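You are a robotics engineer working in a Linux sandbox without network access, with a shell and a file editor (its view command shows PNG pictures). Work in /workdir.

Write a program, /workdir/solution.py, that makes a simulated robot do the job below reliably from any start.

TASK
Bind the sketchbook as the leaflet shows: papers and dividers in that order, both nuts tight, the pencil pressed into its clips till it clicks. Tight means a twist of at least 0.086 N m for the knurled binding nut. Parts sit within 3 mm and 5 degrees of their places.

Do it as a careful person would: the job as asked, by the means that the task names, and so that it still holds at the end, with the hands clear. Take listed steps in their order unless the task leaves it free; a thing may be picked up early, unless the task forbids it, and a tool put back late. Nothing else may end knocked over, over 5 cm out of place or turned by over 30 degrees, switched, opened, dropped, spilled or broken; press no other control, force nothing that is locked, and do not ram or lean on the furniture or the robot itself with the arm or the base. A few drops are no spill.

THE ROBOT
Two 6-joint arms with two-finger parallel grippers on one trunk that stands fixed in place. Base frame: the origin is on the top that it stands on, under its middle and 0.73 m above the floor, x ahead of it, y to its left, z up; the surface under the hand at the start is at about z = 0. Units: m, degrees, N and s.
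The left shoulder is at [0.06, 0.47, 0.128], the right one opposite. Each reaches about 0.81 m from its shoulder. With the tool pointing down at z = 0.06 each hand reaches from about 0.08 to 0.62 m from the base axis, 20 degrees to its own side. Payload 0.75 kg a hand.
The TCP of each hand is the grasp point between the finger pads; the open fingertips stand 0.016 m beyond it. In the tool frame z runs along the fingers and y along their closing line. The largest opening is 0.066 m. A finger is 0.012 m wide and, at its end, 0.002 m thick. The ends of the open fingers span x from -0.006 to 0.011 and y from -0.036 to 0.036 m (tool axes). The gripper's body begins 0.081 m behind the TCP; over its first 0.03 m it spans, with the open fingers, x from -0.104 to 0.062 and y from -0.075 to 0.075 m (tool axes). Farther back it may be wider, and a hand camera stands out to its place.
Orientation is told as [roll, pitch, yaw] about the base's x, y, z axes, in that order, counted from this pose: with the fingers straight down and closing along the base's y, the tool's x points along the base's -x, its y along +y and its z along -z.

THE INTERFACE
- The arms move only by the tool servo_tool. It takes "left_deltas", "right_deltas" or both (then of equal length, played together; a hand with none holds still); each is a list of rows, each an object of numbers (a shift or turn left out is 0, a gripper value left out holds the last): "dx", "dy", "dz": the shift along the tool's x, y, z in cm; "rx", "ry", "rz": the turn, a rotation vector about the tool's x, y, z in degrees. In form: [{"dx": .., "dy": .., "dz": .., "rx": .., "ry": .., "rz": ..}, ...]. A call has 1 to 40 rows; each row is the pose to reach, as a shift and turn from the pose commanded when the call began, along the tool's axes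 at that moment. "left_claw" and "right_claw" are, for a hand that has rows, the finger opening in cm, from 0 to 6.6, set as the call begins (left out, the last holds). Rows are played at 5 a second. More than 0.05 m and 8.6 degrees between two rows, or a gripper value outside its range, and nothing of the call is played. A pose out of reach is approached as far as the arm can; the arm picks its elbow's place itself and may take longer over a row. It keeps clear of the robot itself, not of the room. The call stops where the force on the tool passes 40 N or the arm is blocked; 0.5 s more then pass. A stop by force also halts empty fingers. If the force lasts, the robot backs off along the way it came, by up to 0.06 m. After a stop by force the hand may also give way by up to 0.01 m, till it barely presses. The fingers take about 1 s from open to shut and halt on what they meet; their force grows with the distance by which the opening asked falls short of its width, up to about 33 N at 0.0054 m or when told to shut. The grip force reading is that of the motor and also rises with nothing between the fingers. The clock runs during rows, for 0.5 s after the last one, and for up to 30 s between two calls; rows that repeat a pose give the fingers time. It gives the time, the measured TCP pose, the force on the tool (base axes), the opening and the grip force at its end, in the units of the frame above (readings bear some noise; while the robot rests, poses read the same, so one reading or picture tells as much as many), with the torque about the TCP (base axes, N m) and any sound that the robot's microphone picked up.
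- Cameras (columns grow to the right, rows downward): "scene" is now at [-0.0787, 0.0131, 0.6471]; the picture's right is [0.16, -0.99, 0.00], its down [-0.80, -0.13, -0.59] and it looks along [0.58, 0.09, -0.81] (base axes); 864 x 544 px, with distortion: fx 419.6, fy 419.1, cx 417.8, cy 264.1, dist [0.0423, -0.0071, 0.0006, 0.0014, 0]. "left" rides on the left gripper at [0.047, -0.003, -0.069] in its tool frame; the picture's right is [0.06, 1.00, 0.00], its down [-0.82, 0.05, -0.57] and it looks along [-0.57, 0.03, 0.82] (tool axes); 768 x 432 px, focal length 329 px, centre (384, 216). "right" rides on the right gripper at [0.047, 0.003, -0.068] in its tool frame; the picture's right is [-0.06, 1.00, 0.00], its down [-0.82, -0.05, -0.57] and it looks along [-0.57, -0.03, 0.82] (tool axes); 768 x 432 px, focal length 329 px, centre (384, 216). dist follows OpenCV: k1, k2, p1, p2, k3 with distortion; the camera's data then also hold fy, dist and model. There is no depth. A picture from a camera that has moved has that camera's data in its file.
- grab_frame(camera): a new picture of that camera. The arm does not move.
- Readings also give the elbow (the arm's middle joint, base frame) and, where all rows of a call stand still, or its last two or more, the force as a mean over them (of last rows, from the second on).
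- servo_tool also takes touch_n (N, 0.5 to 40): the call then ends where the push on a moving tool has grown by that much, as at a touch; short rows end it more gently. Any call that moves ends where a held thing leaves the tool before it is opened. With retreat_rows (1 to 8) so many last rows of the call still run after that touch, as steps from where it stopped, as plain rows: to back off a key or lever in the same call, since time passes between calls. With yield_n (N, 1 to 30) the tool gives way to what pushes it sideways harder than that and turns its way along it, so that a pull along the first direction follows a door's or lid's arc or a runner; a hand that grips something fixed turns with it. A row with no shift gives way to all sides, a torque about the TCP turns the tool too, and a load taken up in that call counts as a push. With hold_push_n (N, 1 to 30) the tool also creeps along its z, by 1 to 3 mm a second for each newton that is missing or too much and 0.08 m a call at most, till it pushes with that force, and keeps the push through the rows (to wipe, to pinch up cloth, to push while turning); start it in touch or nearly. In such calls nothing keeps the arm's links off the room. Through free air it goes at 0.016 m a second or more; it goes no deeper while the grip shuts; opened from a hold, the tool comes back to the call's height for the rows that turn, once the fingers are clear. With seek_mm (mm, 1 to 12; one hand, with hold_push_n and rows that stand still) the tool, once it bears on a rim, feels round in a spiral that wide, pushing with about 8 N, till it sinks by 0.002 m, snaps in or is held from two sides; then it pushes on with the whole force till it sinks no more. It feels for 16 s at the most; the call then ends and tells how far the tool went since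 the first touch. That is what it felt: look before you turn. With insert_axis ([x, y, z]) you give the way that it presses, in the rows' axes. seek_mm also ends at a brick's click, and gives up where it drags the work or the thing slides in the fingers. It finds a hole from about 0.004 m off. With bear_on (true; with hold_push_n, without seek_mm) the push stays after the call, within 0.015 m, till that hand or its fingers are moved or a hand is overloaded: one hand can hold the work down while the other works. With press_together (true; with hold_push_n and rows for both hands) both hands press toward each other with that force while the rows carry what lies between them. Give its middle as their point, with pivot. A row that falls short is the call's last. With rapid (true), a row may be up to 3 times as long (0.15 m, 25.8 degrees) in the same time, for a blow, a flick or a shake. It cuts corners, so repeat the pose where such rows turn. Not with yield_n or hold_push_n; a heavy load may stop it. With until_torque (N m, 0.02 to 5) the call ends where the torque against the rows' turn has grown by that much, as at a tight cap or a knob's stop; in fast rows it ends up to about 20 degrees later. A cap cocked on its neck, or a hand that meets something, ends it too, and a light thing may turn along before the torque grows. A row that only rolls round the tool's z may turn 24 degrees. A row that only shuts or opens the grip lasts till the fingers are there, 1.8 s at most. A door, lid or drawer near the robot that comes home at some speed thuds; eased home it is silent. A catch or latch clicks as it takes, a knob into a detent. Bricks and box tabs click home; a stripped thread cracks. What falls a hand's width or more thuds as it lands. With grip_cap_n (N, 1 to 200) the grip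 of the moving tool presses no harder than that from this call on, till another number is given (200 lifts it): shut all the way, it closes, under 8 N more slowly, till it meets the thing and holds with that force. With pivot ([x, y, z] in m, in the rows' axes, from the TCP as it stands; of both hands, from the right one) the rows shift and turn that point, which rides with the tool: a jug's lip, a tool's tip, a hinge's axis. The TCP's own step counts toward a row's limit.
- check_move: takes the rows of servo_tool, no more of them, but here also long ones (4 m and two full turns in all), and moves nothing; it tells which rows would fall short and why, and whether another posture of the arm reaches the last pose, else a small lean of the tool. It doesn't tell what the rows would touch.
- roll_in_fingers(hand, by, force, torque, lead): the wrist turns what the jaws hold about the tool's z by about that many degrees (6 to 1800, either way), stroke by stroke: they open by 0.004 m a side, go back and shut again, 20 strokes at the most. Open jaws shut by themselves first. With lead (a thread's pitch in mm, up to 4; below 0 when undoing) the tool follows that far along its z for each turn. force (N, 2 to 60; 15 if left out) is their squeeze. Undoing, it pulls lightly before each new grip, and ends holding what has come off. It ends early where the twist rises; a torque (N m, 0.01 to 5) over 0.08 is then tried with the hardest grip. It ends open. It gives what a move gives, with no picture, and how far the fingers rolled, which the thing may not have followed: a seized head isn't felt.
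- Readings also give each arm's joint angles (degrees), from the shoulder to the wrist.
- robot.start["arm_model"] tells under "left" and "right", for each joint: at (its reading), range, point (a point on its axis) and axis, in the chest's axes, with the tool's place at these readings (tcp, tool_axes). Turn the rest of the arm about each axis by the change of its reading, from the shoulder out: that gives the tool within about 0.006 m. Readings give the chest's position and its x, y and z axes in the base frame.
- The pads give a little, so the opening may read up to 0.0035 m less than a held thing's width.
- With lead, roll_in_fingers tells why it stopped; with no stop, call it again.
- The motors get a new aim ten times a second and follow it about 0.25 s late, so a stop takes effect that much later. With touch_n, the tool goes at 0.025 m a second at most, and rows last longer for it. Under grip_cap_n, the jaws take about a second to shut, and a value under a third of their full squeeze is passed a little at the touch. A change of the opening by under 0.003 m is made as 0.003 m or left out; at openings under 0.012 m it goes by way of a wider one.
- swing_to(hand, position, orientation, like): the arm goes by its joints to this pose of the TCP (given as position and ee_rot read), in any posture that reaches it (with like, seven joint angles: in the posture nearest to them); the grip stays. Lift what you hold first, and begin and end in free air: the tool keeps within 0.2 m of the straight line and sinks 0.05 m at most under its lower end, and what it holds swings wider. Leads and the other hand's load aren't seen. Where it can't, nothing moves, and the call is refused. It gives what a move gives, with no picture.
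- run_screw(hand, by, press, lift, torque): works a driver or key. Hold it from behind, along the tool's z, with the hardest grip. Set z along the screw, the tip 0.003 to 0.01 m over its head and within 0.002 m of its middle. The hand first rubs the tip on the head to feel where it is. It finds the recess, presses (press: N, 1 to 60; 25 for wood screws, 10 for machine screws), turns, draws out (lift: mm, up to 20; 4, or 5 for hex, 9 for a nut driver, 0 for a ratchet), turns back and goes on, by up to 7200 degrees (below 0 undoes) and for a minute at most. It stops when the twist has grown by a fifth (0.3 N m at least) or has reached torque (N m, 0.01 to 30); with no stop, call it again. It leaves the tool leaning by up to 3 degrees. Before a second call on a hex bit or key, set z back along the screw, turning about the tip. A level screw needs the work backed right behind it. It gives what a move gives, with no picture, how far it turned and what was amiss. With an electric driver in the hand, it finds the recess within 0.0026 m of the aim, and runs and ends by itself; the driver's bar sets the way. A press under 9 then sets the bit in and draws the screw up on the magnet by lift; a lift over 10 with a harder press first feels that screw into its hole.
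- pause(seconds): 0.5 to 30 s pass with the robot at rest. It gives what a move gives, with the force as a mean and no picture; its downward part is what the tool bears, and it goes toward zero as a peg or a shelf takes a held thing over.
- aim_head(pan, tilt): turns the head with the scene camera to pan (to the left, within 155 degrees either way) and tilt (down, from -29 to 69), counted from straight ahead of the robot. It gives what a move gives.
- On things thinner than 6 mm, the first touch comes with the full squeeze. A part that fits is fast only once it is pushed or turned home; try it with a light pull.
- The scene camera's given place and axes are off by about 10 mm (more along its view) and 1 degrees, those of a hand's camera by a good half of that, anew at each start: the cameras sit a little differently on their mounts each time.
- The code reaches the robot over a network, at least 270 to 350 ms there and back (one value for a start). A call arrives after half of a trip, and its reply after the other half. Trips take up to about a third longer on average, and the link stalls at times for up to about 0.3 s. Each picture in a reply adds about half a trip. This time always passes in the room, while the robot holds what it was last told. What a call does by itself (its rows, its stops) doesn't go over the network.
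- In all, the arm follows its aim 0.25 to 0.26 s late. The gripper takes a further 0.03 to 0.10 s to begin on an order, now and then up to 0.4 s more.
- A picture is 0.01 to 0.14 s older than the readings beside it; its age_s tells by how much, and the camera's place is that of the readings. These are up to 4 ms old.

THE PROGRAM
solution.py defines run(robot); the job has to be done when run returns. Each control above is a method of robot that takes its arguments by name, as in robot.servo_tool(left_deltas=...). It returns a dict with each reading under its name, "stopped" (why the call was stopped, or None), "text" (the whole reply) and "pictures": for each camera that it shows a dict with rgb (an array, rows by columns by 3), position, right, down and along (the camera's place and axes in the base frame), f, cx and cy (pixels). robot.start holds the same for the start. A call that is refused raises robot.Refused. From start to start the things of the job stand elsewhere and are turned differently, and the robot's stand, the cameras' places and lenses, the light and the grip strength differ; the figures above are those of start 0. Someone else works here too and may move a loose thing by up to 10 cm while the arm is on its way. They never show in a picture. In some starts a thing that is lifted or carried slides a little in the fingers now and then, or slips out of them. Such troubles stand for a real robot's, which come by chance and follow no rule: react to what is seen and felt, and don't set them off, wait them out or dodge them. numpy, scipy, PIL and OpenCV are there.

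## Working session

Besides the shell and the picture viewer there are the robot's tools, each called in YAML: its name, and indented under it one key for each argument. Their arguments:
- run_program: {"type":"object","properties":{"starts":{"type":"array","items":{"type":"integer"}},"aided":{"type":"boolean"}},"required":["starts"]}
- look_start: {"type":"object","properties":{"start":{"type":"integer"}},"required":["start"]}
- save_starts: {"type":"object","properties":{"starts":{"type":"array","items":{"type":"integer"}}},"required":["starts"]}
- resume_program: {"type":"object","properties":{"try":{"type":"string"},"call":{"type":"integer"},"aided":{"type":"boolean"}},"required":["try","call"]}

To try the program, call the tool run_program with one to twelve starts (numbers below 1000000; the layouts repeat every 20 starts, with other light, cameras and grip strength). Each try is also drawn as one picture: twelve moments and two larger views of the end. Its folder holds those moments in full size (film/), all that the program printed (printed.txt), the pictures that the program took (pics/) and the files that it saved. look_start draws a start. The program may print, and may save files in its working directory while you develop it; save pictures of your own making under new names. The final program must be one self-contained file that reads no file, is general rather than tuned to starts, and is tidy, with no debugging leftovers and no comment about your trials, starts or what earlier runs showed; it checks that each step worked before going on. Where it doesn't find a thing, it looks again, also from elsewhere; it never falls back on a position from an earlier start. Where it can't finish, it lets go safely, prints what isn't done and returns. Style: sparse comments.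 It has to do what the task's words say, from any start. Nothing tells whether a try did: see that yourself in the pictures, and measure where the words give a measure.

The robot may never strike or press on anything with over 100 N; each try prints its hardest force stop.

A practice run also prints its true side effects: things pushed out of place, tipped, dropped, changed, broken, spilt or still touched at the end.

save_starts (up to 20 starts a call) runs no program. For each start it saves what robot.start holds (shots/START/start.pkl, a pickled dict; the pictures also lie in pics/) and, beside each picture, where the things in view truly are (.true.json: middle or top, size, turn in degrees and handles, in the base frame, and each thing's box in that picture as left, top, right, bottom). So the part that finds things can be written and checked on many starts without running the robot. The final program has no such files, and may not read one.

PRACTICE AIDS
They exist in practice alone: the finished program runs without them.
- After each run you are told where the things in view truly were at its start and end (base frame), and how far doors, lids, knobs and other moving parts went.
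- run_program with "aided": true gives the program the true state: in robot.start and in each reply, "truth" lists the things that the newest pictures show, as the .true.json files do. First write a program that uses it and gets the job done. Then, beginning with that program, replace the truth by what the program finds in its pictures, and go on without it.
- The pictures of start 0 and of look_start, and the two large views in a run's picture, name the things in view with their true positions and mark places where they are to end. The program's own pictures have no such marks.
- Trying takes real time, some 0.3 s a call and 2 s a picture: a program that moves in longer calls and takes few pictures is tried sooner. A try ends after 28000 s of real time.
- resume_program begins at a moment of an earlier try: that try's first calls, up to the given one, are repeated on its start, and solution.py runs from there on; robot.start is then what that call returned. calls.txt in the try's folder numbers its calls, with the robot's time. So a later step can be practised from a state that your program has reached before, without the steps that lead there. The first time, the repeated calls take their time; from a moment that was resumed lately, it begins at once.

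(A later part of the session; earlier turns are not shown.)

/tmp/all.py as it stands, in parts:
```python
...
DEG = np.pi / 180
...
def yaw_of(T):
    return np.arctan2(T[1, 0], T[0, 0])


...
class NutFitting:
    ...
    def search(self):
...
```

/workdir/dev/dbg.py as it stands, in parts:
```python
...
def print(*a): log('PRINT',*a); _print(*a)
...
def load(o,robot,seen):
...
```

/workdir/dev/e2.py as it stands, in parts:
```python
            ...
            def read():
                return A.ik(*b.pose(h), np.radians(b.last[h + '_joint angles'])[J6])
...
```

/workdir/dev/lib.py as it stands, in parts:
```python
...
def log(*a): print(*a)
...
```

View /workdir/v/a.png

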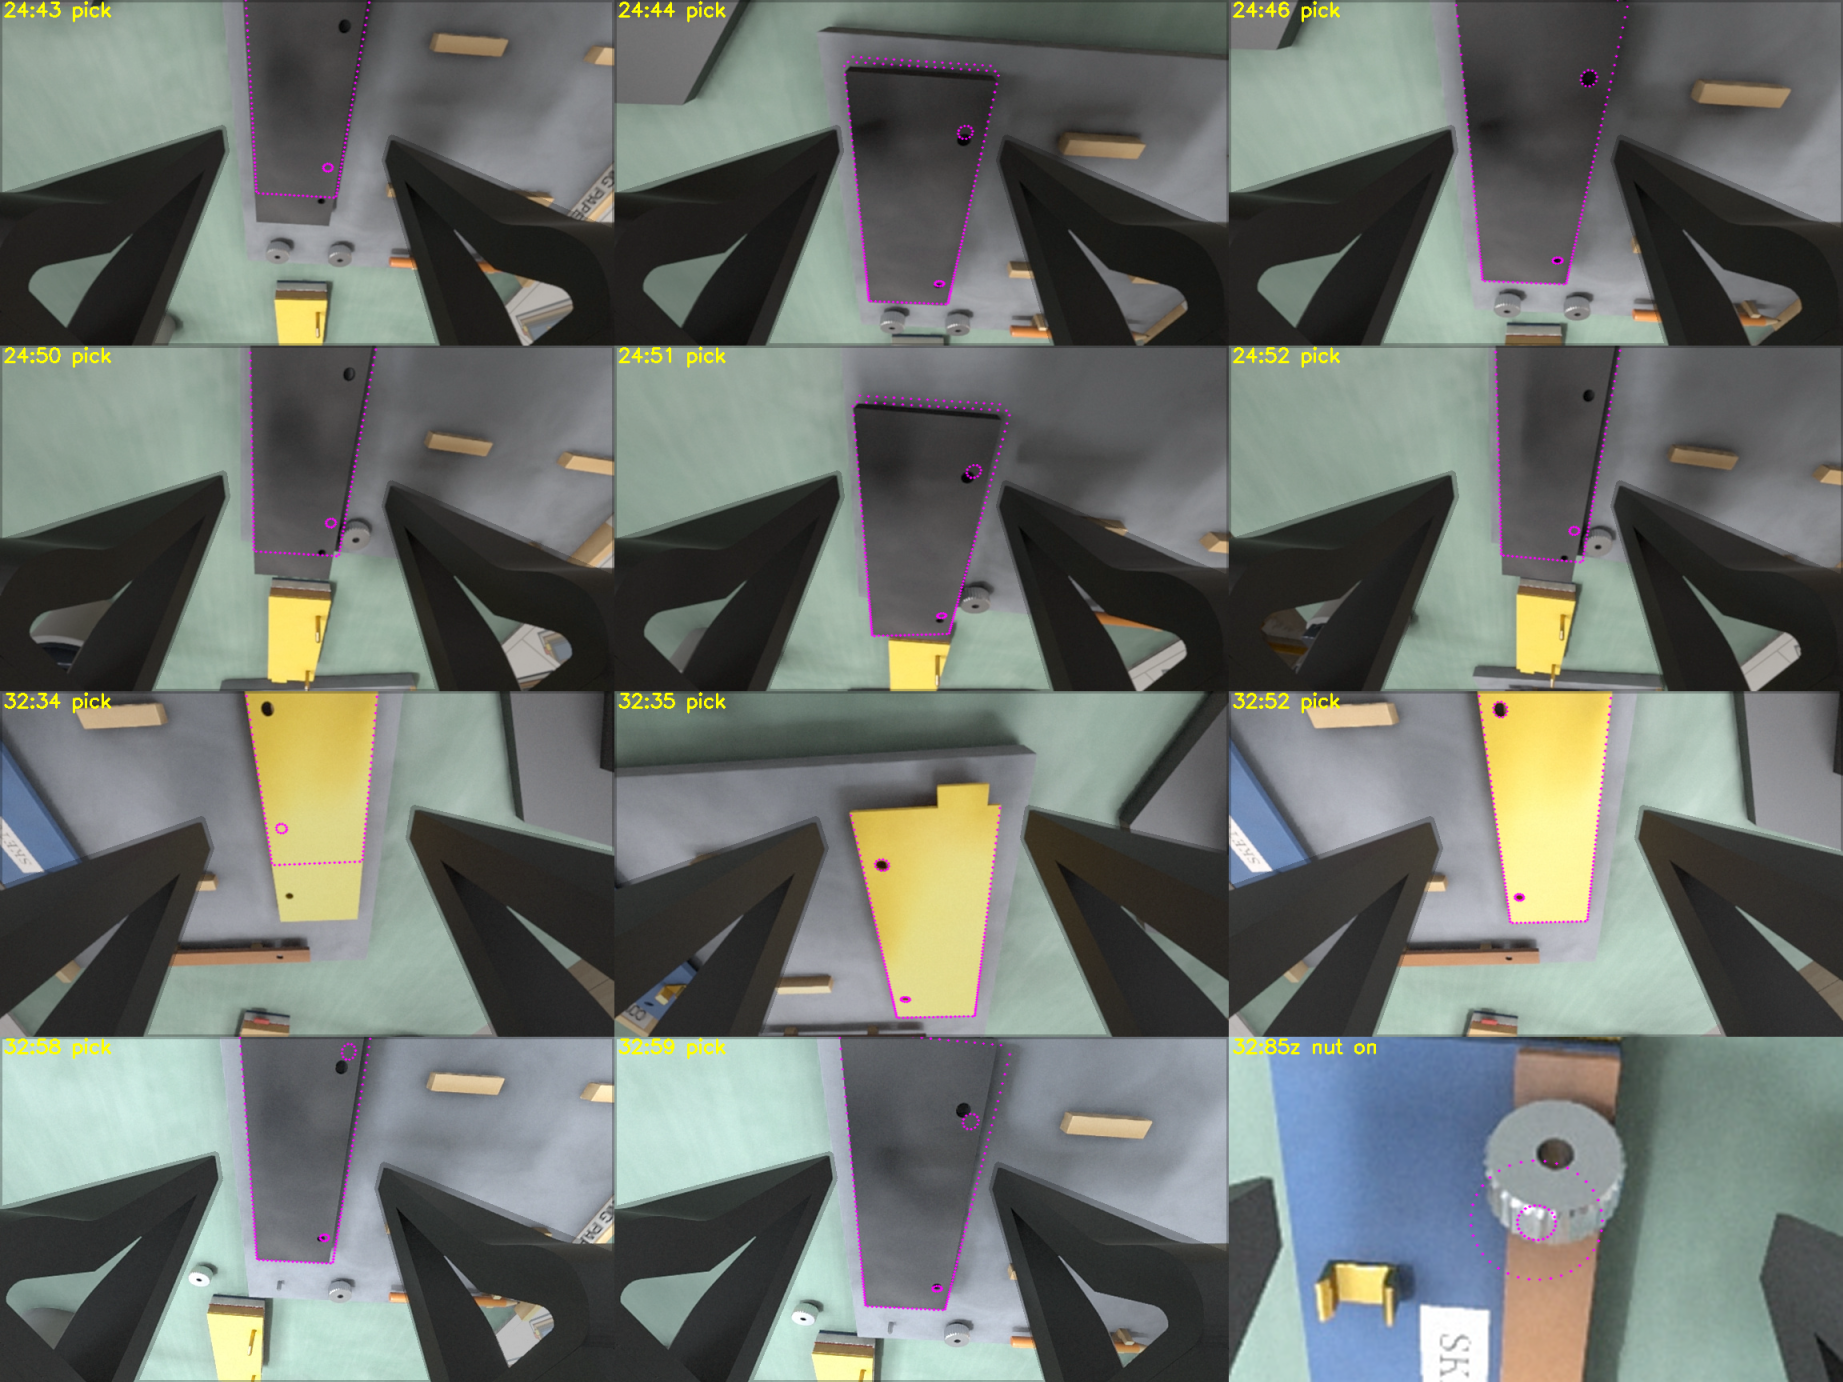

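```bash
cd /workdir && awk '/MARK stacking the spine/{f=1} f' runs/042_start37/log.txt | grep -v -E "inspect|relief|sightings" | cut -c1-170 | head -70; for s in 20 35 26; do echo "== $s"; awk '/MARK fitting the right/{f=1} /MARK tightening the right/{f=0} f' runs/042_start$s/log.txt | grep -v -E " off " | cut -c1-130; done
```

```text
 521 10.3m #58 MARK stacking the spine strip call 273
 565 10.9m #64   grip [-75.0 0.00] 0.00 0.00
 573 11.0m #64   take 0.74 0.82 [-0.15 -0.86 -0.48 0.07 0.01 0.54]
 586 11.1m #65   at [1.51 1.61 0.30 0.40 -0.12 -0.44]
 588 11.2m #65   seized nut 19.60 31.80
 596 11.3m #65   nut held 0.96 [2.61 0.34 10.5] 6.10 0.02
 596 11.3m #66   posts [0.99 0.67] 0.83 [-0.31 0.77 -0.25 0.25 -0.22 -0.52]
 604 11.8m #67   sunk [0.60 -0.18 2.41]
 607 12.2m #67   wiggled [3.46 1.85 0.81]
 617 13.9m #67   sought [3.96 3.17 -5.70] stopped in row 3 (left hand): it sank and bears again, or is held from two sides; the commanded pose is now the measured one
 626 14.2m #67   nut on 0.32 0.58 [233.7 118.5 54.4]
 626 14.2m #68 MARK fitting the left nut call 313
 666 14.8m #74   grip [-45.0 0.00] 0.00 0.00
 672 14.9m #74   take 0.61 0.75 [-0.28 -0.49 -0.37 0.04 0.04 -3.31]
 683 15.0m #75   at [0.05 0.44 -0.12 -0.42 -0.11 0.28]
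 685 15.0m #75   seized nut 19.40 32.20
 693 15.1m #75   nut held 1.00 [0.23 0.24 10.7] 1.99 0.03
 693 15.1m #76   posts [0.00 0.98] 0.88 [2.66 1.69 0.08 0.08 0.02 -0.45]
 702 15.4m #77   sunk [-0.12 -0.65 -4.58]
 709 15.7m #77   nut on 0.65 0.93 [234.1 10.3 53.2]
 709 15.7m #78 MARK fitting the right nut call 348
 715 15.7m #79 book 0.71 0.77 [0.48 1.30 0.06 -0.16 -0.74 -0.31] [-0.15 -0.16 0.37 -1.53 1.07 -1.20]
 725 15.9m #79   nut on 0.33 0.55 [236.4 117.3 53.1]
 725 15.9m #80 PRINT running the left nut down: the nut is not on its post
 741 16.0m #81 book 0.72 0.73 [0.17 0.60 0.36 -0.57 -1.09 -0.04] [-0.15 -0.16 0.37 -1.53 1.07 -1.20]
 748 16.1m #81   nut on 0.32 0.57 [236.3 117.3 53.1]
 761 16.3m #82   nut on 0.56 0.57 [235.2 110.6 51.5]
 761 16.3m #83     off [-0.35 -7.93 -0.26]
 768 17.1m #83     spun 0.14 0.00 [231.5 112.5 59.1] []
 768 17.1m #83 PRINT running the left nut down: the fingers lost the nut
 790 17.4m #84 book 0.72 0.75 [8.45 8.13 -0.15 0.15 -1.27 -3.90] [-0.15 -0.16 0.37 -1.53 1.07 -1.20]
 797 17.5m #84   nut on 0.39 0.42 [250.1 128.1 51.5]
 797 17.5m #85 PRINT running the left nut down: the nut is not on its post
 814 17.7m #86 book 0.69 0.77 [-0.48 0.95 -0.39 -0.32 -0.87 0.01] [-0.15 -0.16 0.37 -1.53 1.07 -1.20]
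 821 17.8m #86   nut on 0.36 0.45 [254.1 125.1 52.3]
 821 17.8m #87 PRINT running the left nut down: the nut is not on its post
 837 17.9m #88 book 0.70 0.78 [0.39 -0.07 -0.33 -0.41 -1.21 -0.07] [-0.15 -0.16 0.37 -1.53 1.07 -1.20]
 845 18.0m #88   nut on 0.39 0.60 [252.3 128.0 53.1]
 861 18.2m #89   nut on 0.49 0.53 [253.4 125.6 51.1]
 861 18.2m #90 PRINT running the left nut down: the nut is not between the fingers
 883 18.4m #90 PRINT not done: running the left nut down, running the right nut down, tightening the left nut, tightening the right nut, clipping the pencil in
wall Tue Dec 29 11:49:29 2026 Tue Dec 29 12:07:54 2026
== 20
 722 16.8m #85 MARK fitting the right nut call 355
 727 16.8m #86 book 0.73 0.78 [0.42 1.05 -0.12 -0.12 0.25 -0.52] [-0.34 0.11 -0.14 -2.30 -3.20 -5.48]
 737 16.9m #86   nut on 0.71 0.95 [271.7 84.4 52.5]
 747 17.1m #87   nut on 0.68 0.92 [271.0 85.7 52.7]
 754 17.8m #88     spun 0.13 19.50 [271.4 88.9 60.1] []
 759 18.0m #88   nut on 0.63 0.92 [272.6 87.4 52.1]
 766 18.7m #89     spun 0.05 19.20 [273.2 86.9 62.5] []
 771 18.9m #89   nut on 0.67 0.95 [272.6 88.3 51.1]
 777 19.5m #90     spun 0.08 19.50 [273.2 87.8 61.3] []
 781 19.7m #90   nut on 0.62 0.93 [273.0 88.8 50.4]
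 788 20.4m #91     spun 0.11 19.50 [273.8 88.2 63.3] []
 793 20.6m #91   nut on 0.69 0.88 [273.3 89.3 49.6]
 799 21.4m #92     spun 0.05 19.80 [274.2 89.5 61.2] []
 804 21.6m #92   nut on 0.66 0.93 [273.9 90.1 49.0]
 811 22.2m #93     spun 0.16 19.50 [274.5 94.3 60.0] []
 818 22.4m #93 MARK running the left nut down call 391
 830 22.5m #94 book 0.69 0.76 [1.38 7.92 -0.06 -0.18 -0.32 -2.74] [-1.27 -0.00 -0.44 3.97 0.39 1.59]
 840 22.6m #94   nut on 0.65 0.67 [259.0 -18.1 53.0]
 851 22.7m #95   nut on 0.68 0.98 [258.5 -18.5 53.0]
 858 23.2m #96     spun 0.07 19.50 [259.5 -20.3 60.1] []
 863 23.7m #96   nut on 0.05 0.45 [262.4 -23.9 52.6]
 863 23.7m #97 PRINT running the right nut down: the nut is not between the fingers
 886 24.0m #98 book 0.58 0.65 [-38.4 -35.3 -1.28 0.70 0.15 8.93] [-1.27 -0.00 -0.44 3.97 0.39 1.59]
 886 24.0m #98 SQUARE [-30.4 -19.7 0.00 0.00 0.00 0.57]
 889 24.0m #99 book 0.66 0.61 [0.75 4.89 -1.64 -1.03 0.25 0.06] [-1.27 -0.00 -0.44 3.97 0.39 1.59]
 903 24.3m #99   seized back cover 55.40 18.80
 918 26.0m #100 book 0.65 0.78 [-2.34 -3.15 -1.45 0.44 0.21 -1.08] [-1.27 -0.00 -0.44 3.97 0.39 1.59]
 925 26.1m #100   nut on 0.68 0.72 [256.4 -35.8 52.7]
 937 26.2m #101   nut on 0.66 0.93 [255.7 -36.2 51.8]
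 942 26.5m #102     spun 0.14 19.50 [256.1 -36.9 61.4] []
 947 26.6m #102   nut on 0.67 0.97 [255.6 -37.1 51.4]
 954 27.0m #103     spun 0.16 19.50 [256.0 -35.9 62.6] []
 958 27.1m #103   nut on 0.69 0.95 [255.0 -36.7 50.6]
 965 27.5m #104     spun 0.13 19.50 [254.0 -38.0 59.7] []
 970 27.6m #104   nut on 0.67 0.95 [254.1 -36.4 49.7]
 977 28.0m #105     spun 0.04 19.80 [254.3 -35.8 64.3] []
 982 28.1m #105   nut on 0.70 0.92 [253.5 -37.4 48.8]
 989 28.6m #106     spun 0.16 19.50 [253.2 -39.0 59.7] []
 997 28.7m #106 MARK running the right nut down call 465
1002 28.8m #107 book 0.66 0.78 [-0.83 -0.97 -1.50 0.47 0.15 -1.99] [-1.27 -0.00 -0.44 3.97 0.39 1.59]
1016 28.9m #107   holder [-0.59 0.01 0.41 -0.00 -0.01 0.29]
1027 29.1m #107   nut on 0.69 0.82 [261.3 72.7 48.8]
1039 29.6m #108   nut on 0.64 0.95 [260.9 74.6 47.8]
1045 31.1m #109     spun 0.20 19.50 [261.6 76.1 59.6] []
1045 31.1m #109     net 0.05 0.15 True
1049 32.4m #109   nut on 0.62 0.85 [260.3 77.5 48.0]
1055 34.3m #110     spun 0.18 19.50 [259.9 78.0 60.2] []
1055 34.3m #110     net 0.04 0.13 True
1059 35.6m #110   nut on 0.64 0.85 [260.5 78.1 47.8]
1066 37.3m #111 STOP stopped in row 13 (left hand): the held thing left the tool; the commanded pose is now the measured one
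1066 37.3m #111 PRINT tightening the left nut: the left arm was stopped: stopped in row 13 (left hand): the held thing left the to
1099 38.4m #112 book 0.68 0.80 [-10.6 5.79 -1.44 0.15 0.36 6.30] [-1.27 -0.00 -0.44 3.97 0.39 1.59]
1113 38.6m #112   holder [0.37 0.36 -0.32 0.01 0.17 0.12]
1126 38.7m #112   nut on 0.65 0.68 [244.4 80.6 48.9]
1138 39.4m #113   nut on 0.63 0.88 [244.4 82.8 47.8]
1145 41.1m #114     spun 0.16 19.50 [245.6 82.9 60.0] []
1145 41.1m #114     net 0.01 0.15 True
1149 42.1m #114   nut on 0.62 0.93 [242.6 83.8 48.2]
1156 43.9m #115 STOP stopped in row 13 (left hand): the held thing left the tool; the commanded pose is now the measured one
1156 43.9m #115 PRINT tightening the left nut: the left arm was stopped: stopped in row 13 (left hand): the held thing left the to
1189 44.9m #116 book 0.66 0.80 [-10.4 2.58 -1.66 0.07 0.53 4.52] [-1.27 -0.00 -0.44 3.97 0.39 1.59]
1189 44.9m #116 SQUARE [-24.1 4.25 0.00 0.00 0.00 7.75]
1192 44.9m #117 book 0.67 0.79 [1.99 0.75 -0.56 -0.14 -0.70 -0.16] [-1.27 -0.00 -0.44 3.97 0.39 1.59]
1207 45.3m #117   seized back cover 55.60 19.40
1220 46.3m #118 book 0.66 0.78 [-0.46 -2.11 -1.38 0.17 0.11 -0.27] [-1.27 -0.00 -0.44 3.97 0.39 1.59]
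1234 46.4m #118   holder [-0.67 -0.78 -0.65 -0.05 0.00 -0.12]
1247 46.6m #118   nut on 0.65 0.75 [261.0 76.3 49.0]
1261 47.2m #119   nut on 0.65 0.95 [260.4 77.5 47.8]
1267 48.6m #120     spun 0.20 19.20 [262.1 77.6 58.8] []
1267 48.6m #120     net 0.17 0.03 True
1271 49.6m #120   nut on 0.66 0.92 [260.5 78.2 48.2]
1276 50.7m #121     spun 0.15 19.50 [264.0 80.3 58.7] []
1276 50.7m #121     net 0.08 0.11 True
1279 51.5m #121   nut on 0.66 0.97 [260.4 78.8 48.2]
1284 52.8m #122     spun 0.23 19.50 [265.5 81.3 59.2] []
1284 52.8m #122     net 0.19 0.04 True
1287 53.6m #122   nut on 0.64 0.90 [260.2 78.8 48.1]
1293 54.7m #123     spun 0.32 19.50 [265.1 82.1 58.9] []
1293 54.7m #123     net 0.25 0.09 True
1293 54.7m #123 PRINT the left nut took a twist of 0.25 N m
1301 55.4m #123 MARK tightening the left nut call 589
1320 55.6m #124 book 0.70 0.76 [2.75 0.74 -0.59 0.07 0.07 1.62] [-0.34 0.11 -0.14 -2.30 -3.20 -5.48]
1335 55.7m #124   holder [-0.29 -0.83 0.20 0.08 0.08 0.27]
1348 55.9m #124   nut on 0.64 0.72 [262.4 -33.6 48.9]
1365 56.4m #125   nut on 0.69 0.92 [262.6 -33.1 48.5]
1372 58.1m #126     spun 0.14 19.50 [264.4 -33.7 59.8] []
1372 58.1m #126     net 0.10 0.04 True
1375 59.1m #126   nut on 0.70 0.97 [264.3 -32.3 48.5]
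1380 60.3m #127     spun 0.15 19.50 [265.1 -33.1 60.1] []
1380 60.3m #127     net 0.11 0.04 True
1383 61.1m #127   nut on 0.73 0.92 [264.8 -32.2 48.4]
1388 62.3m #128     spun 0.24 19.50 [265.5 -33.7 58.8] []
1388 62.3m #128     net 0.19 0.05 True
1388 62.3m #128 PRINT the right nut took a twist of 0.19 N m
== 35
 807 14.7m #88 MARK fitting the right nut call 407
 812 14.8m #89 book 0.76 0.76 [0.02 0.51 1.88 0.32 -0.36 0.27] [0.95 0.20 -1.12 3.70 3.64 1.08]
 822 14.9m #89   nut on 0.63 0.88 [244.2 78.2 53.0]
 832 15.0m #90   nut on 0.69 0.92 [243.5 79.8 53.2]
 837 15.5m #91     spun 0.13 19.40 [244.3 80.2 59.6] []
 842 15.9m #91   nut on 0.70 0.95 [244.0 81.2 52.3]
 849 16.5m #92     spun 0.16 19.40 [244.3 82.6 61.3] []
 854 16.7m #92   nut on 0.70 1.00 [244.5 82.5 51.5]
 860 17.3m #93     spun 0.10 19.70 [244.0 82.8 60.7] []
 865 17.5m #93   nut on 0.70 1.00 [243.7 83.2 50.8]
 872 18.1m #94     spun 0.01 19.40 [243.3 85.8 60.8] []
 876 18.5m #94   nut on 0.69 1.00 [248.5 85.8 50.1]
 883 19.2m #95     spun 0.11 19.70 [248.5 88.1 59.6] []
 888 19.7m #95   nut on 0.69 1.00 [253.1 87.9 49.4]
 895 20.3m #96     spun 0.12 19.40 [254.4 90.2 59.6] []
 902 20.4m #96 MARK running the left nut down call 444
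 913 20.6m #97 book 0.68 0.80 [1.53 11.1 -0.16 -0.06 -1.18 -10.5] [0.15 0.04 -0.02 -0.69 -0.61 0.20]
 923 20.7m #97   nut on 0.70 0.93 [230.9 -20.9 52.6]
 932 20.8m #98   nut on 0.74 0.97 [230.6 -21.1 53.1]
 937 21.1m #99     spun 0.11 19.40 [229.1 -22.6 60.0] []
 942 21.3m #99   nut on 0.72 0.95 [228.9 -21.8 52.1]
 949 21.6m #100     spun 0.09 19.40 [227.9 -23.4 59.8] []
 955 21.8m #100   nut on 0.74 0.97 [228.0 -22.1 51.4]
 962 22.1m #101     spun 0.12 19.70 [228.9 -23.0 59.3] []
 966 22.3m #101   nut on 0.75 1.00 [228.7 -22.2 50.5]
 974 22.7m #102     spun 0.16 19.20 [225.3 -24.1 58.9] []
 979 22.9m #102   nut on 0.70 1.00 [225.5 -22.4 49.7]
 986 23.3m #103     spun 0.12 19.40 [223.2 -23.6 59.1] []
 991 23.5m #103   nut on 0.71 1.00 [223.2 -23.1 49.0]
 998 23.9m #104     spun 0.11 19.70 [220.0 -25.3 59.4] []
1005 24.0m #104 MARK running the right nut down call 482
1009 24.0m #105 book 0.71 0.76 [-5.35 -3.48 0.51 -0.22 -1.44 -4.44] [0.15 0.04 -0.02 -0.69 -0.61 0.20]
1009 24.0m #105 SQUARE [-0.34 8.91 0.00 0.00 0.00 -16.6]
1012 24.1m #106 book 0.72 0.69 [-0.13 1.59 1.04 -1.01 -0.30 0.23] [0.15 0.04 -0.02 -0.69 -0.61 0.20]
1026 24.4m #106   seized back cover 55.60 19.20
1040 25.1m #107 book 0.72 0.82 [1.66 -2.18 1.01 -0.22 -1.81 0.10] [0.15 0.04 -0.02 -0.69 -0.61 0.20]
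1054 25.2m #107   holder [0.58 -0.08 -2.77 -0.25 -0.07 0.17]
1065 25.3m #107   nut on 0.65 0.78 [240.1 81.1 48.4]
1075 25.7m #108   nut on 0.64 0.92 [239.4 82.3 48.5]
1081 26.8m #109     spun 0.15 19.40 [238.8 83.3 58.1] []
1081 26.8m #109     net 0.07 0.08 True
1085 28.0m #109   nut on 0.64 0.87 [236.3 83.9 48.3]
1091 29.8m #110     spun 0.14 7.60 [238.5 86.4 59.3] []
1091 29.8m #110 PRINT tightening the left nut: the fingers lost the nut
1121 30.9m #111 book 0.70 0.79 [-12.0 6.30 -1.33 0.19 0.15 5.97] [0.15 0.04 -0.02 -0.69 -0.61 0.20]
1135 31.0m #111   holder [0.28 -1.01 -0.57 -0.13 -0.10 0.06]
1148 31.2m #111   nut on 0.65 0.75 [223.7 86.5 48.4]
1159 31.7m #112   nut on 0.62 0.95 [222.4 87.8 47.9]
1165 33.7m #113     spun 0.23 19.40 [221.9 89.1 58.9] []
1165 33.7m #113     net 0.17 0.06 True
1168 34.8m #113   nut on 0.62 0.95 [220.6 89.5 48.3]
1173 36.2m #114     spun 0.17 19.40 [222.5 91.3 60.2] []
1173 36.2m #114     net 0.09 0.09 True
1176 37.2m #114   nut on 0.67 0.97 [221.0 89.7 48.7]
1181 38.8m #115     spun 0.17 19.20 [223.9 92.7 59.6] []
1181 38.8m #115     net 0.08 0.09 True
1184 39.7m #115   nut on 0.62 0.95 [221.3 89.9 48.4]
1189 40.8m #116     spun 0.28 19.40 [223.8 93.8 58.1] []
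1189 40.8m #116     net 0.19 0.10 True
1189 40.8m #116 PRINT the left nut took a twist of 0.19 N m
1198 41.6m #116 MARK tightening the left nut call 564
1216 41.8m #117 book 0.71 0.77 [-1.07 2.66 -0.18 -0.28 -0.33 0.20] [0.95 0.20 -1.12 3.70 3.64 1.08]
1230 42.0m #117   holder [-0.01 -0.24 0.44 0.10 0.10 0.03]
1243 42.2m #117   nut on 0.67 0.83 [234.0 -23.3 48.1]
1256 42.8m #118   nut on 0.67 0.92 [233.8 -23.3 47.8]
1262 44.3m #119     spun 0.11 19.40 [237.5 -24.5 57.9] []
1262 44.3m #119     net 0.02 0.09 True
1266 45.5m #119   nut on 0.70 0.95 [236.3 -23.1 48.4]
1272 47.2m #120     spun 0.21 19.70 [238.0 -23.6 58.8] []
1272 47.2m #120     net 0.13 0.07 True
1276 48.2m #120   nut on 0.73 0.92 [236.8 -23.4 47.9]
1280 48.9m #121     spun 0.27 19.40 [236.7 -23.6 59.0] []
1280 48.9m #121     net 0.18 0.09 True
1284 49.8m #121   nut on 0.69 0.95 [236.5 -23.6 48.0]
1289 50.9m #122     spun 0.21 19.40 [237.1 -24.0 60.5] []
1289 50.9m #122     net 0.13 0.04 True
1289 50.9m #122 PRINT the right nut took a twist of 0.18 N m
== 26
 717 13.1m #82 MARK fitting the right nut call 363
 722 13.2m #83 book 0.76 0.79 [0.65 2.24 1.16 0.30 -0.30 -0.02] [-0.17 -0.16 -0.34 3.45 -0.25 -0.74]
 732 13.3m #83   nut on 0.69 0.93 [241.3 81.4 52.0]
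 742 13.4m #84   nut on 0.61 0.87 [241.3 82.7 52.9]
 749 14.1m #85     spun 0.12 19.60 [240.6 82.4 60.8] []
 754 14.3m #85   nut on 0.66 0.92 [240.7 82.8 52.4]
 761 15.1m #86     spun 0.07 19.60 [240.8 82.2 62.2] []
 765 15.2m #86   nut on 0.63 0.83 [240.2 83.0 51.3]
 772 16.0m #87     spun 0.15 19.60 [239.5 85.2 60.9] []
 776 16.2m #87   nut on 0.66 0.93 [240.8 83.9 50.9]
 783 17.1m #88     spun 0.11 19.60 [240.2 84.5 61.4] []
 788 17.3m #88   nut on 0.72 0.93 [240.7 84.2 49.8]
 794 18.2m #89     spun 0.10 19.60 [240.7 83.4 62.0] []
 799 18.3m #89   nut on 0.64 0.87 [240.8 83.8 49.3]
 806 19.2m #90     spun 0.15 20.00 [241.1 83.6 61.9] []
 813 19.3m #90 MARK running the left nut down call 402
 824 19.5m #91 book 0.74 0.83 [-0.53 1.07 -0.20 -0.17 0.09 0.10] [-0.12 -0.29 0.36 -0.22 -1.14 1.95]
 834 19.6m #91   nut on 0.68 0.88 [242.4 -25.0 53.0]
 843 19.7m #92   nut on 0.69 0.92 [241.6 -24.8 52.1]
 850 20.2m #93     spun 0.15 19.60 [241.6 -25.5 62.5] []
 855 20.4m #93   nut on 0.69 0.97 [241.0 -25.5 51.2]
 860 21.0m #94     spun 0.11 19.80 [241.9 -25.0 61.6] []
 866 21.2m #94   nut on 0.72 0.95 [241.2 -25.4 50.5]
 871 21.7m #95     spun 0.15 19.60 [242.2 -25.2 61.1] []
 876 22.0m #95   nut on 0.69 0.92 [241.6 -26.0 49.9]
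 883 22.4m #96     spun 0.13 19.60 [241.7 -27.3 61.3] []
 888 22.6m #96   nut on 0.71 0.97 [241.2 -26.6 49.0]
 893 23.0m #97     spun 0.13 19.40 [241.9 -27.7 60.6] []
 898 23.3m #97   nut on 0.65 0.97 [241.4 -27.4 48.4]
 905 23.9m #98     spun 0.09 19.60 [241.4 -28.6 59.7] []
 912 24.1m #98 MARK running the right nut down call 438
 917 24.1m #99 book 0.71 0.84 [0.70 -2.40 -0.39 -0.12 0.20 -1.31] [-0.12 -0.29 0.36 -0.22 -1.14 1.95]
 931 24.2m #99   holder [-0.73 -0.59 -0.46 0.17 -0.14 -0.07]
 942 24.4m #99   nut on 0.68 0.82 [243.4 81.0 49.0]
 955 24.8m #100   nut on 0.71 0.95 [242.7 81.7 48.5]
 961 26.0m #101     spun 0.11 19.60 [241.9 82.5 59.2] []
 961 26.0m #101     net 0.01 0.10 True
 964 27.0m #101   nut on 0.68 0.93 [240.2 83.5 48.5]
 971 28.9m #102     spun 0.17 19.80 [240.8 83.4 61.4] []
 971 28.9m #102     net 0.07 0.11 True
 974 30.3m #102   nut on 0.70 0.95 [241.5 84.0 48.4]
 981 32.3m #103     spun 0.14 19.60 [241.8 83.8 61.9] []
 981 32.3m #103     net 0.04 0.08 True
 984 33.9m #103   nut on 0.68 0.93 [241.2 84.7 48.3]
 991 36.0m #104     spun 0.18 19.60 [241.1 85.7 61.8] []
 991 36.0m #104     net 0.10 0.07 True
 994 37.0m #104   nut on 0.66 0.85 [241.3 84.9 48.4]
 999 38.3m #105     spun 0.17 19.80 [243.5 87.7 60.1] []
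 999 38.3m #105     net 0.08 0.13 True
1002 39.3m #105   nut on 0.64 0.88 [241.1 84.9 48.7]
1007 40.6m #106     spun 0.20 19.40 [243.9 87.4 57.8] []
1007 40.6m #106     net 0.10 0.13 True
1010 41.2m #106   nut on 0.63 0.87 [240.9 84.8 48.7]
1015 42.5m #107     spun 0.16 19.40 [242.9 87.7 59.4] []
1015 42.5m #107     net 0.06 0.05 True
1017 43.2m #107   nut on 0.66 0.92 [241.5 84.7 48.7]
1021 44.0m #108     spun 0.10 19.60 [244.7 87.5 60.3] []
1021 44.0m #108     net 0.02 0.04 True
1024 44.8m #108   nut on 0.64 0.93 [241.2 84.8 48.7]
1028 46.0m #109     spun 0.16 19.40 [242.6 85.8 59.8] []
1028 46.0m #109     net 0.06 0.11 True
1031 46.7m #109   nut on 0.67 0.88 [240.6 85.2 48.6]
1036 47.9m #110     spun 0.18 19.60 [242.5 87.4 59.9] []
1036 47.9m #110     net 0.08 0.13 True
1039 48.5m #110   nut on 0.63 0.92 [241.1 84.9 48.8]
1042 49.3m #111     spun 0.18 19.60 [242.6 87.0 60.7] []
1042 49.3m #111     net 0.07 0.11 True
1045 49.9m #111   nut on 0.65 0.93 [241.1 84.9 49.1]
1050 51.0m #112     spun 0.14 19.60 [240.7 86.0 58.6] []
1050 51.0m #112     net 0.04 0.11 True
1050 51.0m #112 PRINT tightening the left nut: the nut does not come tight
1081 51.8m #113 book 0.72 0.84 [-2.12 2.35 -0.80 -0.13 0.81 -0.35] [-0.12 -0.29 0.36 -0.22 -1.14 1.95]
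1095 52.0m #113   holder [-0.43 -0.08 0.41 0.06 -0.06 -0.28]
1108 52.1m #113   nut on 0.69 0.82 [241.1 82.8 49.3]
1121 52.6m #114   nut on 0.68 0.90 [241.2 83.5 48.4]
1126 53.8m #115     spun 0.22 19.60 [241.8 84.4 59.8] []
1126 53.8m #115     net 0.16 0.06 True
1126 53.8m #115 PRINT the left nut took a twist of 0.16 N m
1135 54.6m #115 MARK tightening the left nut call 533
1153 54.8m #116 book 0.73 0.81 [-1.06 -0.13 0.16 0.11 -0.29 -0.34] [-0.17 -0.16 -0.34 3.45 -0.25 -0.74]
1167 55.0m #116   holder [0.86 0.78 -0.14 0.19 -0.05 -0.06]
1180 55.1m #116   nut on 0.77 0.97 [237.9 -24.8 48.0]
1189 55.6m #117   nut on 0.74 0.95 [237.1 -25.3 47.4]
1194 56.6m #118     spun 0.13 19.60 [239.9 -27.2 59.3] []
1194 56.6m #118     net 0.07 0.06 True
1198 57.6m #118   nut on 0.75 0.97 [238.3 -26.5 48.2]
1202 58.8m #119     spun 0.20 19.60 [239.6 -26.9 60.1] []
1202 58.8m #119     net 0.14 0.05 True
1206 60.0m #119   nut on 0.74 0.92 [239.0 -26.8 47.9]
1211 61.2m #120     spun 0.22 19.60 [239.1 -27.8 56.4] []
1211 61.2m #120     net 0.17 0.11 True
1214 62.5m #120   nut on 0.74 0.93 [239.0 -27.3 47.6]
1219 64.2m #121     spun 0.15 19.60 [239.2 -27.2 62.3] []
1219 64.2m #121     net 0.07 0.09 True
1222 65.2m #121   nut on 0.72 0.97 [239.1 -27.5 48.0]
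1228 66.6m #122     spun 0.17 19.60 [240.1 -27.7 57.1] []
1228 66.6m #122     net 0.11 0.06 True
1228 66.6m #122 PRINT the right nut took a twist of 0.17 N m
```

```bash
cd /workdir && ls -la runs/042_start26 runs/040_start13 | head -50; grep -l -r "went\|turned by" runs/04*/*.txt | head; tail -5 runs/042_start26/calls.txt; cat runs/042_start26/printed.txt; du -sh runs; df -h . | tail -1; nproc
```

```text
runs/040_start13:
total 23860
drwxr-xr-x  4 agent agent     4096 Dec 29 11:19 .
drwxr-xr-x 90 agent agent     4096 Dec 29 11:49 ..
-rw-r--r--  1 agent agent    14333 Jan  1  1970 calls.txt
drwxr-xr-x  2 agent agent     4096 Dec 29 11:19 film
-rw-r--r--  1 agent agent  1352570 Jan  1  1970 film.png
-rw-r--r--  1 agent agent    17365 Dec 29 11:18 log.txt
-rw-r--r--  1 agent agent 10412914 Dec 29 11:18 marks.pkl
drwxr-xr-x  2 agent agent    12288 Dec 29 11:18 pics
-rw-r--r--  1 agent agent      243 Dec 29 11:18 printed.txt
-rw-r--r--  1 agent agent    91045 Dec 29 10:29 solution.py
-rw-r--r--  1 agent agent    15517 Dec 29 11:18 times.txt
-rw-r--r--  1 agent agent   486850 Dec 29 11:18 trace.pkl
-rw-r--r--  1 agent agent 11994249 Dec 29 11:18 views.pkl

runs/042_start26:
total 21628
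drwxr-xr-x  4 agent agent     4096 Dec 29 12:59 .
drwxr-xr-x 90 agent agent     4096 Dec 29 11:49 ..
-rw-r--r--  1 agent agent    14441 Jan  1  1970 calls.txt
drwxr-xr-x  2 agent agent     4096 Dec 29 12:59 film
-rw-r--r--  1 agent agent  1426834 Jan  1  1970 film.png
-rw-r--r--  1 agent agent    18810 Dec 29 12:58 log.txt
-rw-r--r--  1 agent agent  9234243 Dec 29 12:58 marks.pkl
drwxr-xr-x  2 agent agent    12288 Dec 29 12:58 pics
-rw-r--r--  1 agent agent      276 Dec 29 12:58 printed.txt
-rw-r--r--  1 agent agent    95634 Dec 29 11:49 solution.py
-rw-r--r--  1 agent agent    15648 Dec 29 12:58 times.txt
-rw-r--r--  1 agent agent   490614 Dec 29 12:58 trace.pkl
-rw-r--r--  1 agent agent 10807667 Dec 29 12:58 views.pkl
625 1366.0 s grab_frame
626 1368.0 s servo_tool
627 1368.3 s grab_frame
628 1374.1 s servo_tool
629 1375.9 s servo_tool
stacking the yellow divider: the yellow divider does not lie still
tightening the left nut: the nut does not come tight
the left nut took a twist of 0.16 N m
the right nut took a twist of 0.17 N m
clipping the pencil in: the pencil is not in its place
the sketchbook is bound
2.6G	runs
/dev/vda        252G  4.2G   78G   6% /
2
```

View /workdir/runs/042_start26/film.png

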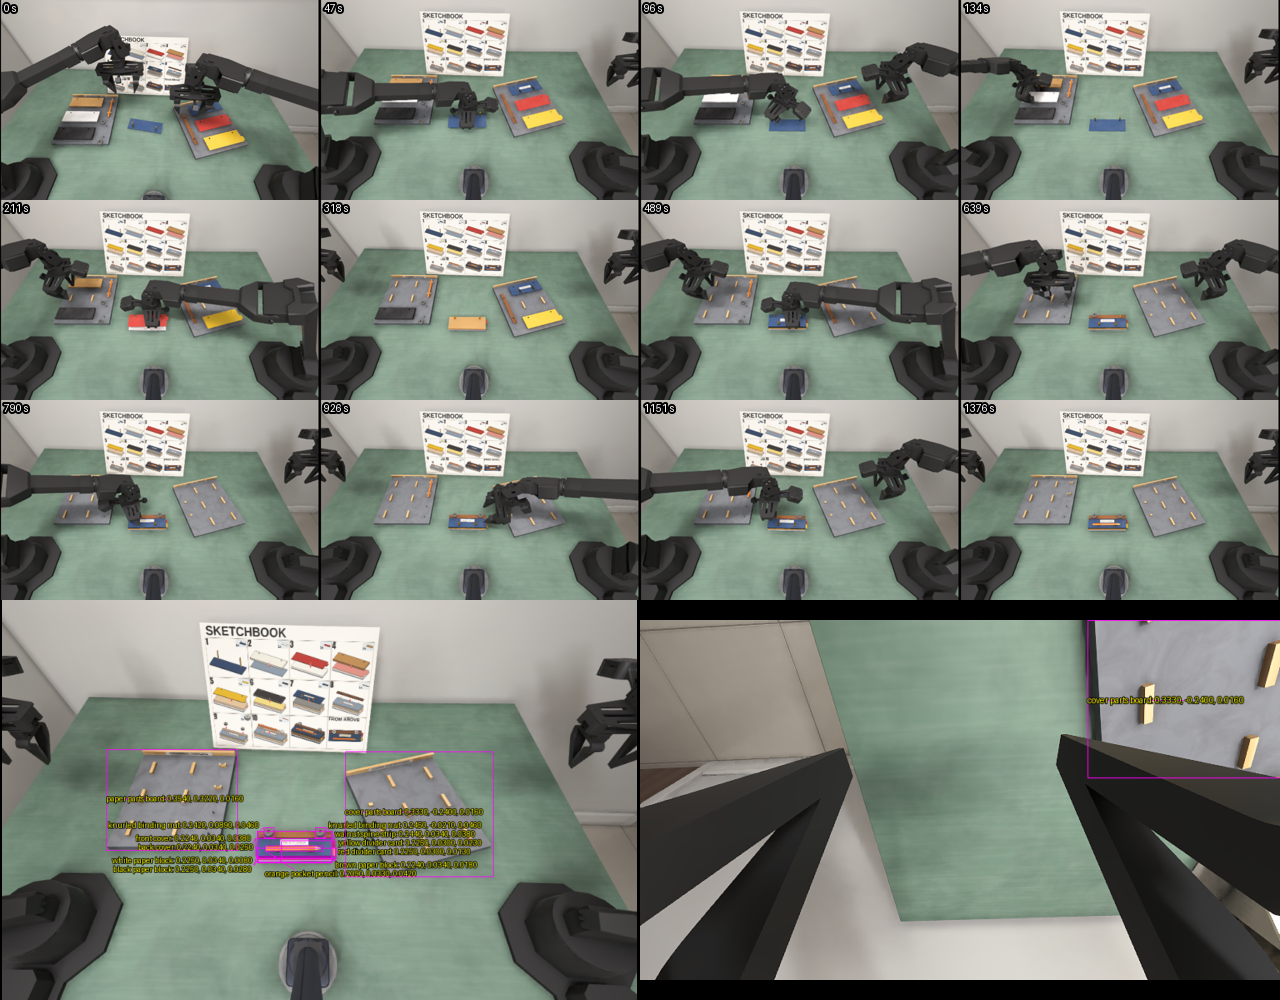

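```bash
cd /workdir && cat > dev/tot.py <<'E'
exec(open('/workdir/dev/lib.py').read())
import re
# usage: tot.py RUN < pasted "start: x,y,yaw x,y,yaw | bookyaw | leftyaw rightyaw"
for ln in sys.stdin:
    if not ln.strip(): continue
    s,rest=ln.split(':'); nuts,by,ends=rest.split('|')
    nuts=[list(map(float,n.split(','))) for n in nuts.split()]; by=float(by); ends=list(map(float,ends.split()))
    d='/workdir/runs/%s_start%s'%(sys.argv[1],s.strip()); tr=pickle.load(open(d+'/trace.pkl','rb')); L=open(d+'/log.txt').read().split('\n')
    marks=pickle.load(open(d+'/marks.pkl','rb')); out=[]
    for k,side in enumerate(('left','right')):
        i1=[i for i,l in enumerate(L) if 'MARK fitting the %s'%side in l][0]
        i0=[i for i,l in enumerate(L[:i1]) if 'MARK' in l][-1]
        seg=L[i0:i1]; seizes=[float(l.split()[0]) for l in seg if 'seized nut' in l]; sunk=[float(l.split()[0]) for l in seg if re.search('sunk|wiggled|sought',l)]
        at=lambda t:min(tr,key=lambda r:abs(r['t']-t))
        a,b=at(seizes[-1]),at(sunk[-1])
        n=min(nuts,key=lambda n:np.hypot(n[0]-a['tool'][0,3],n[1]-a['tool'][1,3]))
        st=marks['fitting the %s nut'%side]['state']; book=yaw_of(st['d']['book']['d']['pose'])/DEG
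        fitted=n[2]+(yaw_of(b['tool'])-yaw_of(a['tool']))/DEG-book
        turn=(fitted-(ends[k]-by)-2080)%360+2080
        out.append('%s %d%s'%(side,turn,'?' if len(seizes)>1 else ''))
    print(s,out,[l.split('net')[1].split()[0] for l in L if ' net ' in l])
E
python dev/tot.py 042 <<'E'
20: 0.154,0.178,-162 0.319,0.183,-82 | -89 | 44 76
21: 0.238,0.238,-92 0.426,0.196,52 | -88 | -179 -14
22: 0.245,0.18,-90 0.3,0.18,-90 | -90 | -155 109
23: 0.243,0.238,-89 0.312,0.259,79 | -89 | 74 -159
25: 0.214,0.24,-95 0.314,0.242,-84 | -91 | 177 76
26: 0.224,0.234,60 0.321,0.245,93 | -89 | -108 -152
29: 0.134,0.185,-110 0.257,0.185,-158 | -95 | 162 -43
35: 0.223,0.181,-95 0.402,0.105,-139 | -80 | 93 -6
36: 0.224,0.132,80 0.317,0.16,-68 | -90 | -176 155
E
```

```text
20 ['left 2350', 'right 2267'] ['0.05', '0.04', '0.01', '0.17', '0.08', '0.19', '0.25', '0.10', '0.11', '0.19']
21 ['left 2219', 'right 2428?'] ['0.13', '0.18', '0.21', '0.06', '0.13', '0.11', '0.13']
22 ['left 2196', 'right 2276'] ['0.08', '0.12', '0.13', '0.12', '0.06', '0.06', '0.11', '0.14', '0.11']
23 ['left 2328', 'right 2353'] ['0.05', '0.20', '0.21', '0.26', '0.02', '0.12', '0.15', '0.21']
25 ['left 2212', 'right 2257'] ['0.11', '0.24', '0.18', '0.13', '0.14', '0.16']
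26 ['left 2299', 'right 2361'] ['0.01', '0.07', '0.04', '0.10', '0.08', '0.10', '0.06', '0.02', '0.06', '0.08', '0.07', '0.04', '0.16', '0.07', '0.14', '0.17', '0.07', '0.11']
29 ['left 2227', 'right 2370'] ['0.09', '0.21', '0.18', '0.03', '0.05', '0.12', '0.20', '0.20']
35 ['left 2312', 'right 2426?'] ['0.07', '0.17', '0.09', '0.08', '0.19', '0.02', '0.13', '0.18', '0.13']
36 ['left 2222', 'right 2339'] ['0.07', '0.12', '0.13', '0.21', '0.01', '0.11', '0.18', '0.17']
```

```bash
cd /workdir && grep -l "spun.*knurl" runs/*/log.txt | tail -8; for f in $(grep -l "spun.*knurl" runs/*/log.txt | tail -4); do echo $f; grep -E "spun|net|idle|MARK" $f | python -c "
import sys,re
for l in sys.stdin:
    l=l.rstrip()
    if 'spun' in l:
        m=re.findall(r\"\('(\w+) ?\w*', \[([^\]]*)\], ([-\d.]+)\)\",l); print(l[:60].split('[')[0],[(a,b.split(',')[1],b.split(',')[2],c) for a,b,c in m])
    elif 'nut' in l or 'net' in l: print(l[:80])
" | tail -28; done
```

```text
runs/034_start1/log.txt
runs/036_start1/log.txt
runs/037_start1/log.txt
runs/034_start1/log.txt
 814  0.9m #2     spun 342.00 19.30 -0.59  [('back', ' 0.004', ' 0.025', '-91.0'), ('walnut', ' 0.003', ' 0.038', '90.0'), ('knurle', ' 0.059', ' 0.051', '-107.0'), ('knurle', ' -0.051', ' 0.051', '-152.0')]
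 824  1.8m #2     spun 342.00 19.60 -0.73  [('back', ' 0.005', ' 0.026', '-91.0'), ('walnut', ' 0.004', ' 0.039', '89.0'), ('knurle', ' 0.059', ' 0.05', '-88.0'), ('knurle', ' -0.05', ' 0.051', '-152.0')]
 834  2.7m #2     spun 342.00 19.50 -0.96  [('back', ' 0.006', ' 0.025', '-91.0'), ('walnut', ' 0.005', ' 0.038', '89.0'), ('knurle', ' 0.06', ' 0.049', '-66.0'), ('knurle', ' -0.05', ' 0.051', '-153.0')]
 843  3.5m #2     spun 342.00 19.80 -0.64  [('back', ' 0.007', ' 0.026', '-92.0'), ('walnut', ' 0.005', ' 0.039', '89.0'), ('knurle', ' 0.061', ' 0.049', '-44.0'), ('knurle', ' -0.049', ' 0.051', '-153.0')]
 853  4.4m #2     spun 342.00 19.50 -0.91  [('back', ' 0.007', ' 0.025', '-92.0'), ('walnut', ' 0.006', ' 0.038', '88.0'), ('knurle', ' 0.062', ' 0.048', '-22.0'), ('knurle', ' -0.048', ' 0.051', '-153.0')]
 859  5.1m #2     spun 126.00 19.30 -0.02  [('back', ' 0.008', ' 0.025', '-91.0'), ('walnut', ' 0.007', ' 0.038', '89.0'), ('knurle', ' 0.063', ' 0.047', '-149.0'), ('knurle', ' -0.047', ' 0.051', '-153.0')]
 997 25.0m #6 MARK tightening the left nut call 421
runs/036_start1/log.txt
 814  1.1m #2     spun 342.00 0.06 19.30  [('back', ' 0.004', ' 0.025', '-90.0'), ('knurle', ' 0.059', ' 0.051', '-107.0'), ('knurle', ' -0.051', ' 0.051', '-152.0')]
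 823  2.1m #2     spun 342.00 0.10 19.60  [('back', ' 0.004', ' 0.025', '-90.0'), ('knurle', ' 0.059', ' 0.05', '-88.0'), ('knurle', ' -0.051', ' 0.051', '-152.0')]
 832  3.0m #2     spun 342.00 0.20 19.50  [('back', ' 0.004', ' 0.025', '-91.0'), ('knurle', ' 0.059', ' 0.049', '-67.0'), ('knurle', ' -0.051', ' 0.051', '-152.0')]
 842  4.0m #2     spun 342.00 0.19 19.60  [('back', ' 0.005', ' 0.025', '-90.0'), ('knurle', ' 0.059', ' 0.049', '-48.0'), ('knurle', ' -0.051', ' 0.051', '-152.0')]
 851  4.9m #2     spun 342.00 0.17 19.50  [('back', ' 0.005', ' 0.025', '-90.0'), ('knurle', ' 0.06', ' 0.048', '-29.0'), ('knurle', ' -0.05', ' 0.051', '-152.0')]
 859  5.8m #2     spun 234.00 0.16 19.60  [('back', ' 0.005', ' 0.025', '-90.0'), ('knurle', ' 0.06', ' 0.047', '95.0'), ('knurle', ' -0.05', ' 0.051', '-152.0')]
 926  8.7m #4     spun 342.00 0.08 4.20  [('back', ' 0.014', ' 0.027', '-87.0'), ('knurle', ' 0.07', ' 0.047', '178.0'), ('knurle', ' -0.039', ' 0.055', '-148.0')]
1010 15.3m #6     spun 110.00 0.21 19.60  [('back', ' 0.014', ' 0.026', '-86.0'), ('knurle', ' 0.071', ' 0.046', '95.0'), ('knurle', ' -0.039', ' 0.052', '-147.0')]
1098 22.7m #9     spun 110.00 0.27 19.50  [('back', ' 0.015', ' 0.025', '-87.0'), ('knurle', ' 0.07', ' 0.046', '81.0'), ('knurle', ' -0.039', ' 0.051', '-149.0')]
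1188 27.4m #12     spun 110.00 0.16 19.50  [('back', ' 0.015', ' 0.026', '-87.0'), ('knurle', ' 0.071', ' 0.046', '71.0'), ('knurle', ' -0.039', ' 0.052', '-149.0')]
runs/037_start1/log.txt
 820  1.1m #2     spun 0.18 19.30  [('back', ' 0.004', ' 0.025', '-91.0'), ('knurle', ' 0.059', ' 0.052', '-126.0'), ('knurle', ' -0.051', ' 0.051', '-134.0')]
 830  2.2m #2     spun 0.08 19.60  [('back', ' 0.004', ' 0.025', '-91.0'), ('knurle', ' 0.058', ' 0.052', '-126.0'), ('knurle', ' -0.051', ' 0.05', '-116.0')]
 840  3.3m #2     spun 0.14 19.50  [('back', ' 0.004', ' 0.025', '-93.0'), ('knurle', ' 0.059', ' 0.052', '-127.0'), ('knurle', ' -0.051', ' 0.049', '-96.0')]
 849  4.3m #2     spun 0.17 19.60  [('back', ' 0.005', ' 0.025', '-93.0'), ('knurle', ' 0.059', ' 0.052', '-128.0'), ('knurle', ' -0.051', ' 0.049', '-77.0')]
 859  5.5m #2     spun 0.12 19.30  [('back', ' 0.005', ' 0.025', '-94.0'), ('knurle', ' 0.059', ' 0.052', '-129.0'), ('knurle', ' -0.051', ' 0.048', '-60.0')]
 868  6.6m #2     spun 0.15 19.30  [('back', ' 0.005', ' 0.025', '-95.0'), ('knurle', ' 0.058', ' 0.052', '-130.0'), ('knurle', ' -0.051', ' 0.047', '-43.0')]
 927  8.7m #4     spun 0.21 19.50  [('back', ' 0.006', ' 0.025', '-95.0'), ('knurle', ' 0.059', ' 0.051', '-129.0'), ('knurle', ' -0.051', ' 0.046', '-150.0')]
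 934 11.1m #5     spun 0.29 19.50  [('back', ' 0.005', ' 0.026', '-95.0'), ('knurle', ' 0.058', ' 0.052', '-130.0'), ('knurle', ' -0.052', ' 0.047', '145.0')]
 943 13.5m #6     spun 0.19 19.50  [('back', ' 0.004', ' 0.026', '-95.0'), ('knurle', ' 0.057', ' 0.053', '-130.0'), ('knurle', ' -0.052', ' 0.047', '137.0')]
 950 15.6m #7     spun 0.13 19.50  [('back', ' 0.004', ' 0.026', '-95.0'), ('knurle', ' 0.057', ' 0.053', '-130.0'), ('knurle', ' -0.053', ' 0.047', '134.0')]
1034 20.1m #10     spun 0.24 19.50  [('back', ' -0.002', ' 0.025', '-95.0'), ('knurle', ' 0.051', ' 0.052', '-129.0'), ('knurle', ' -0.059', ' 0.046', '51.0')]
1044 21.4m #11 MARK tightening the right nut call 455
1087 22.3m #13     spun 0.12 19.30  [('back', ' 0.015', ' 0.025', '-124.0'), ('knurle', ' 0.05', ' 0.051', '-110.0'), ('knurle', ' -0.041', ' 0.047', '21.0')]
1096 23.0m #13     spun 0.11 19.50  [('back', ' 0.017', ' 0.025', '-128.0'), ('knurle', ' 0.049', ' 0.05', '-90.0'), ('knurle', ' -0.038', ' 0.047', '18.0')]
1106 23.6m #13     spun 0.03 19.50  [('back', ' 0.019', ' 0.025', '-130.0'), ('knurle', ' 0.049', ' 0.05', '-70.0'), ('knurle', ' -0.035', ' 0.047', '16.0')]
1116 24.4m #13     spun 0.09 19.60  [('back', ' 0.031', ' 0.025', '-143.0'), ('knurle', ' 0.049', ' 0.049', '-51.0'), ('knurle', ' -0.017', ' 0.047', '2.0')]
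1125 25.3m #13     spun 0.06 19.50  [('back', ' 0.031', ' 0.025', '-144.0'), ('knurle', ' 0.048', ' 0.048', '-32.0'), ('knurle', ' -0.016', ' 0.047', '3.0')]
1135 27.9m #13     spun 0.11 19.30  [('back', ' 0.031', ' 0.026', '-144.0'), ('knurle', ' 0.047', ' 0.048', '-13.0'), ('knurle', ' -0.017', ' 0.047', '13.0')]
```

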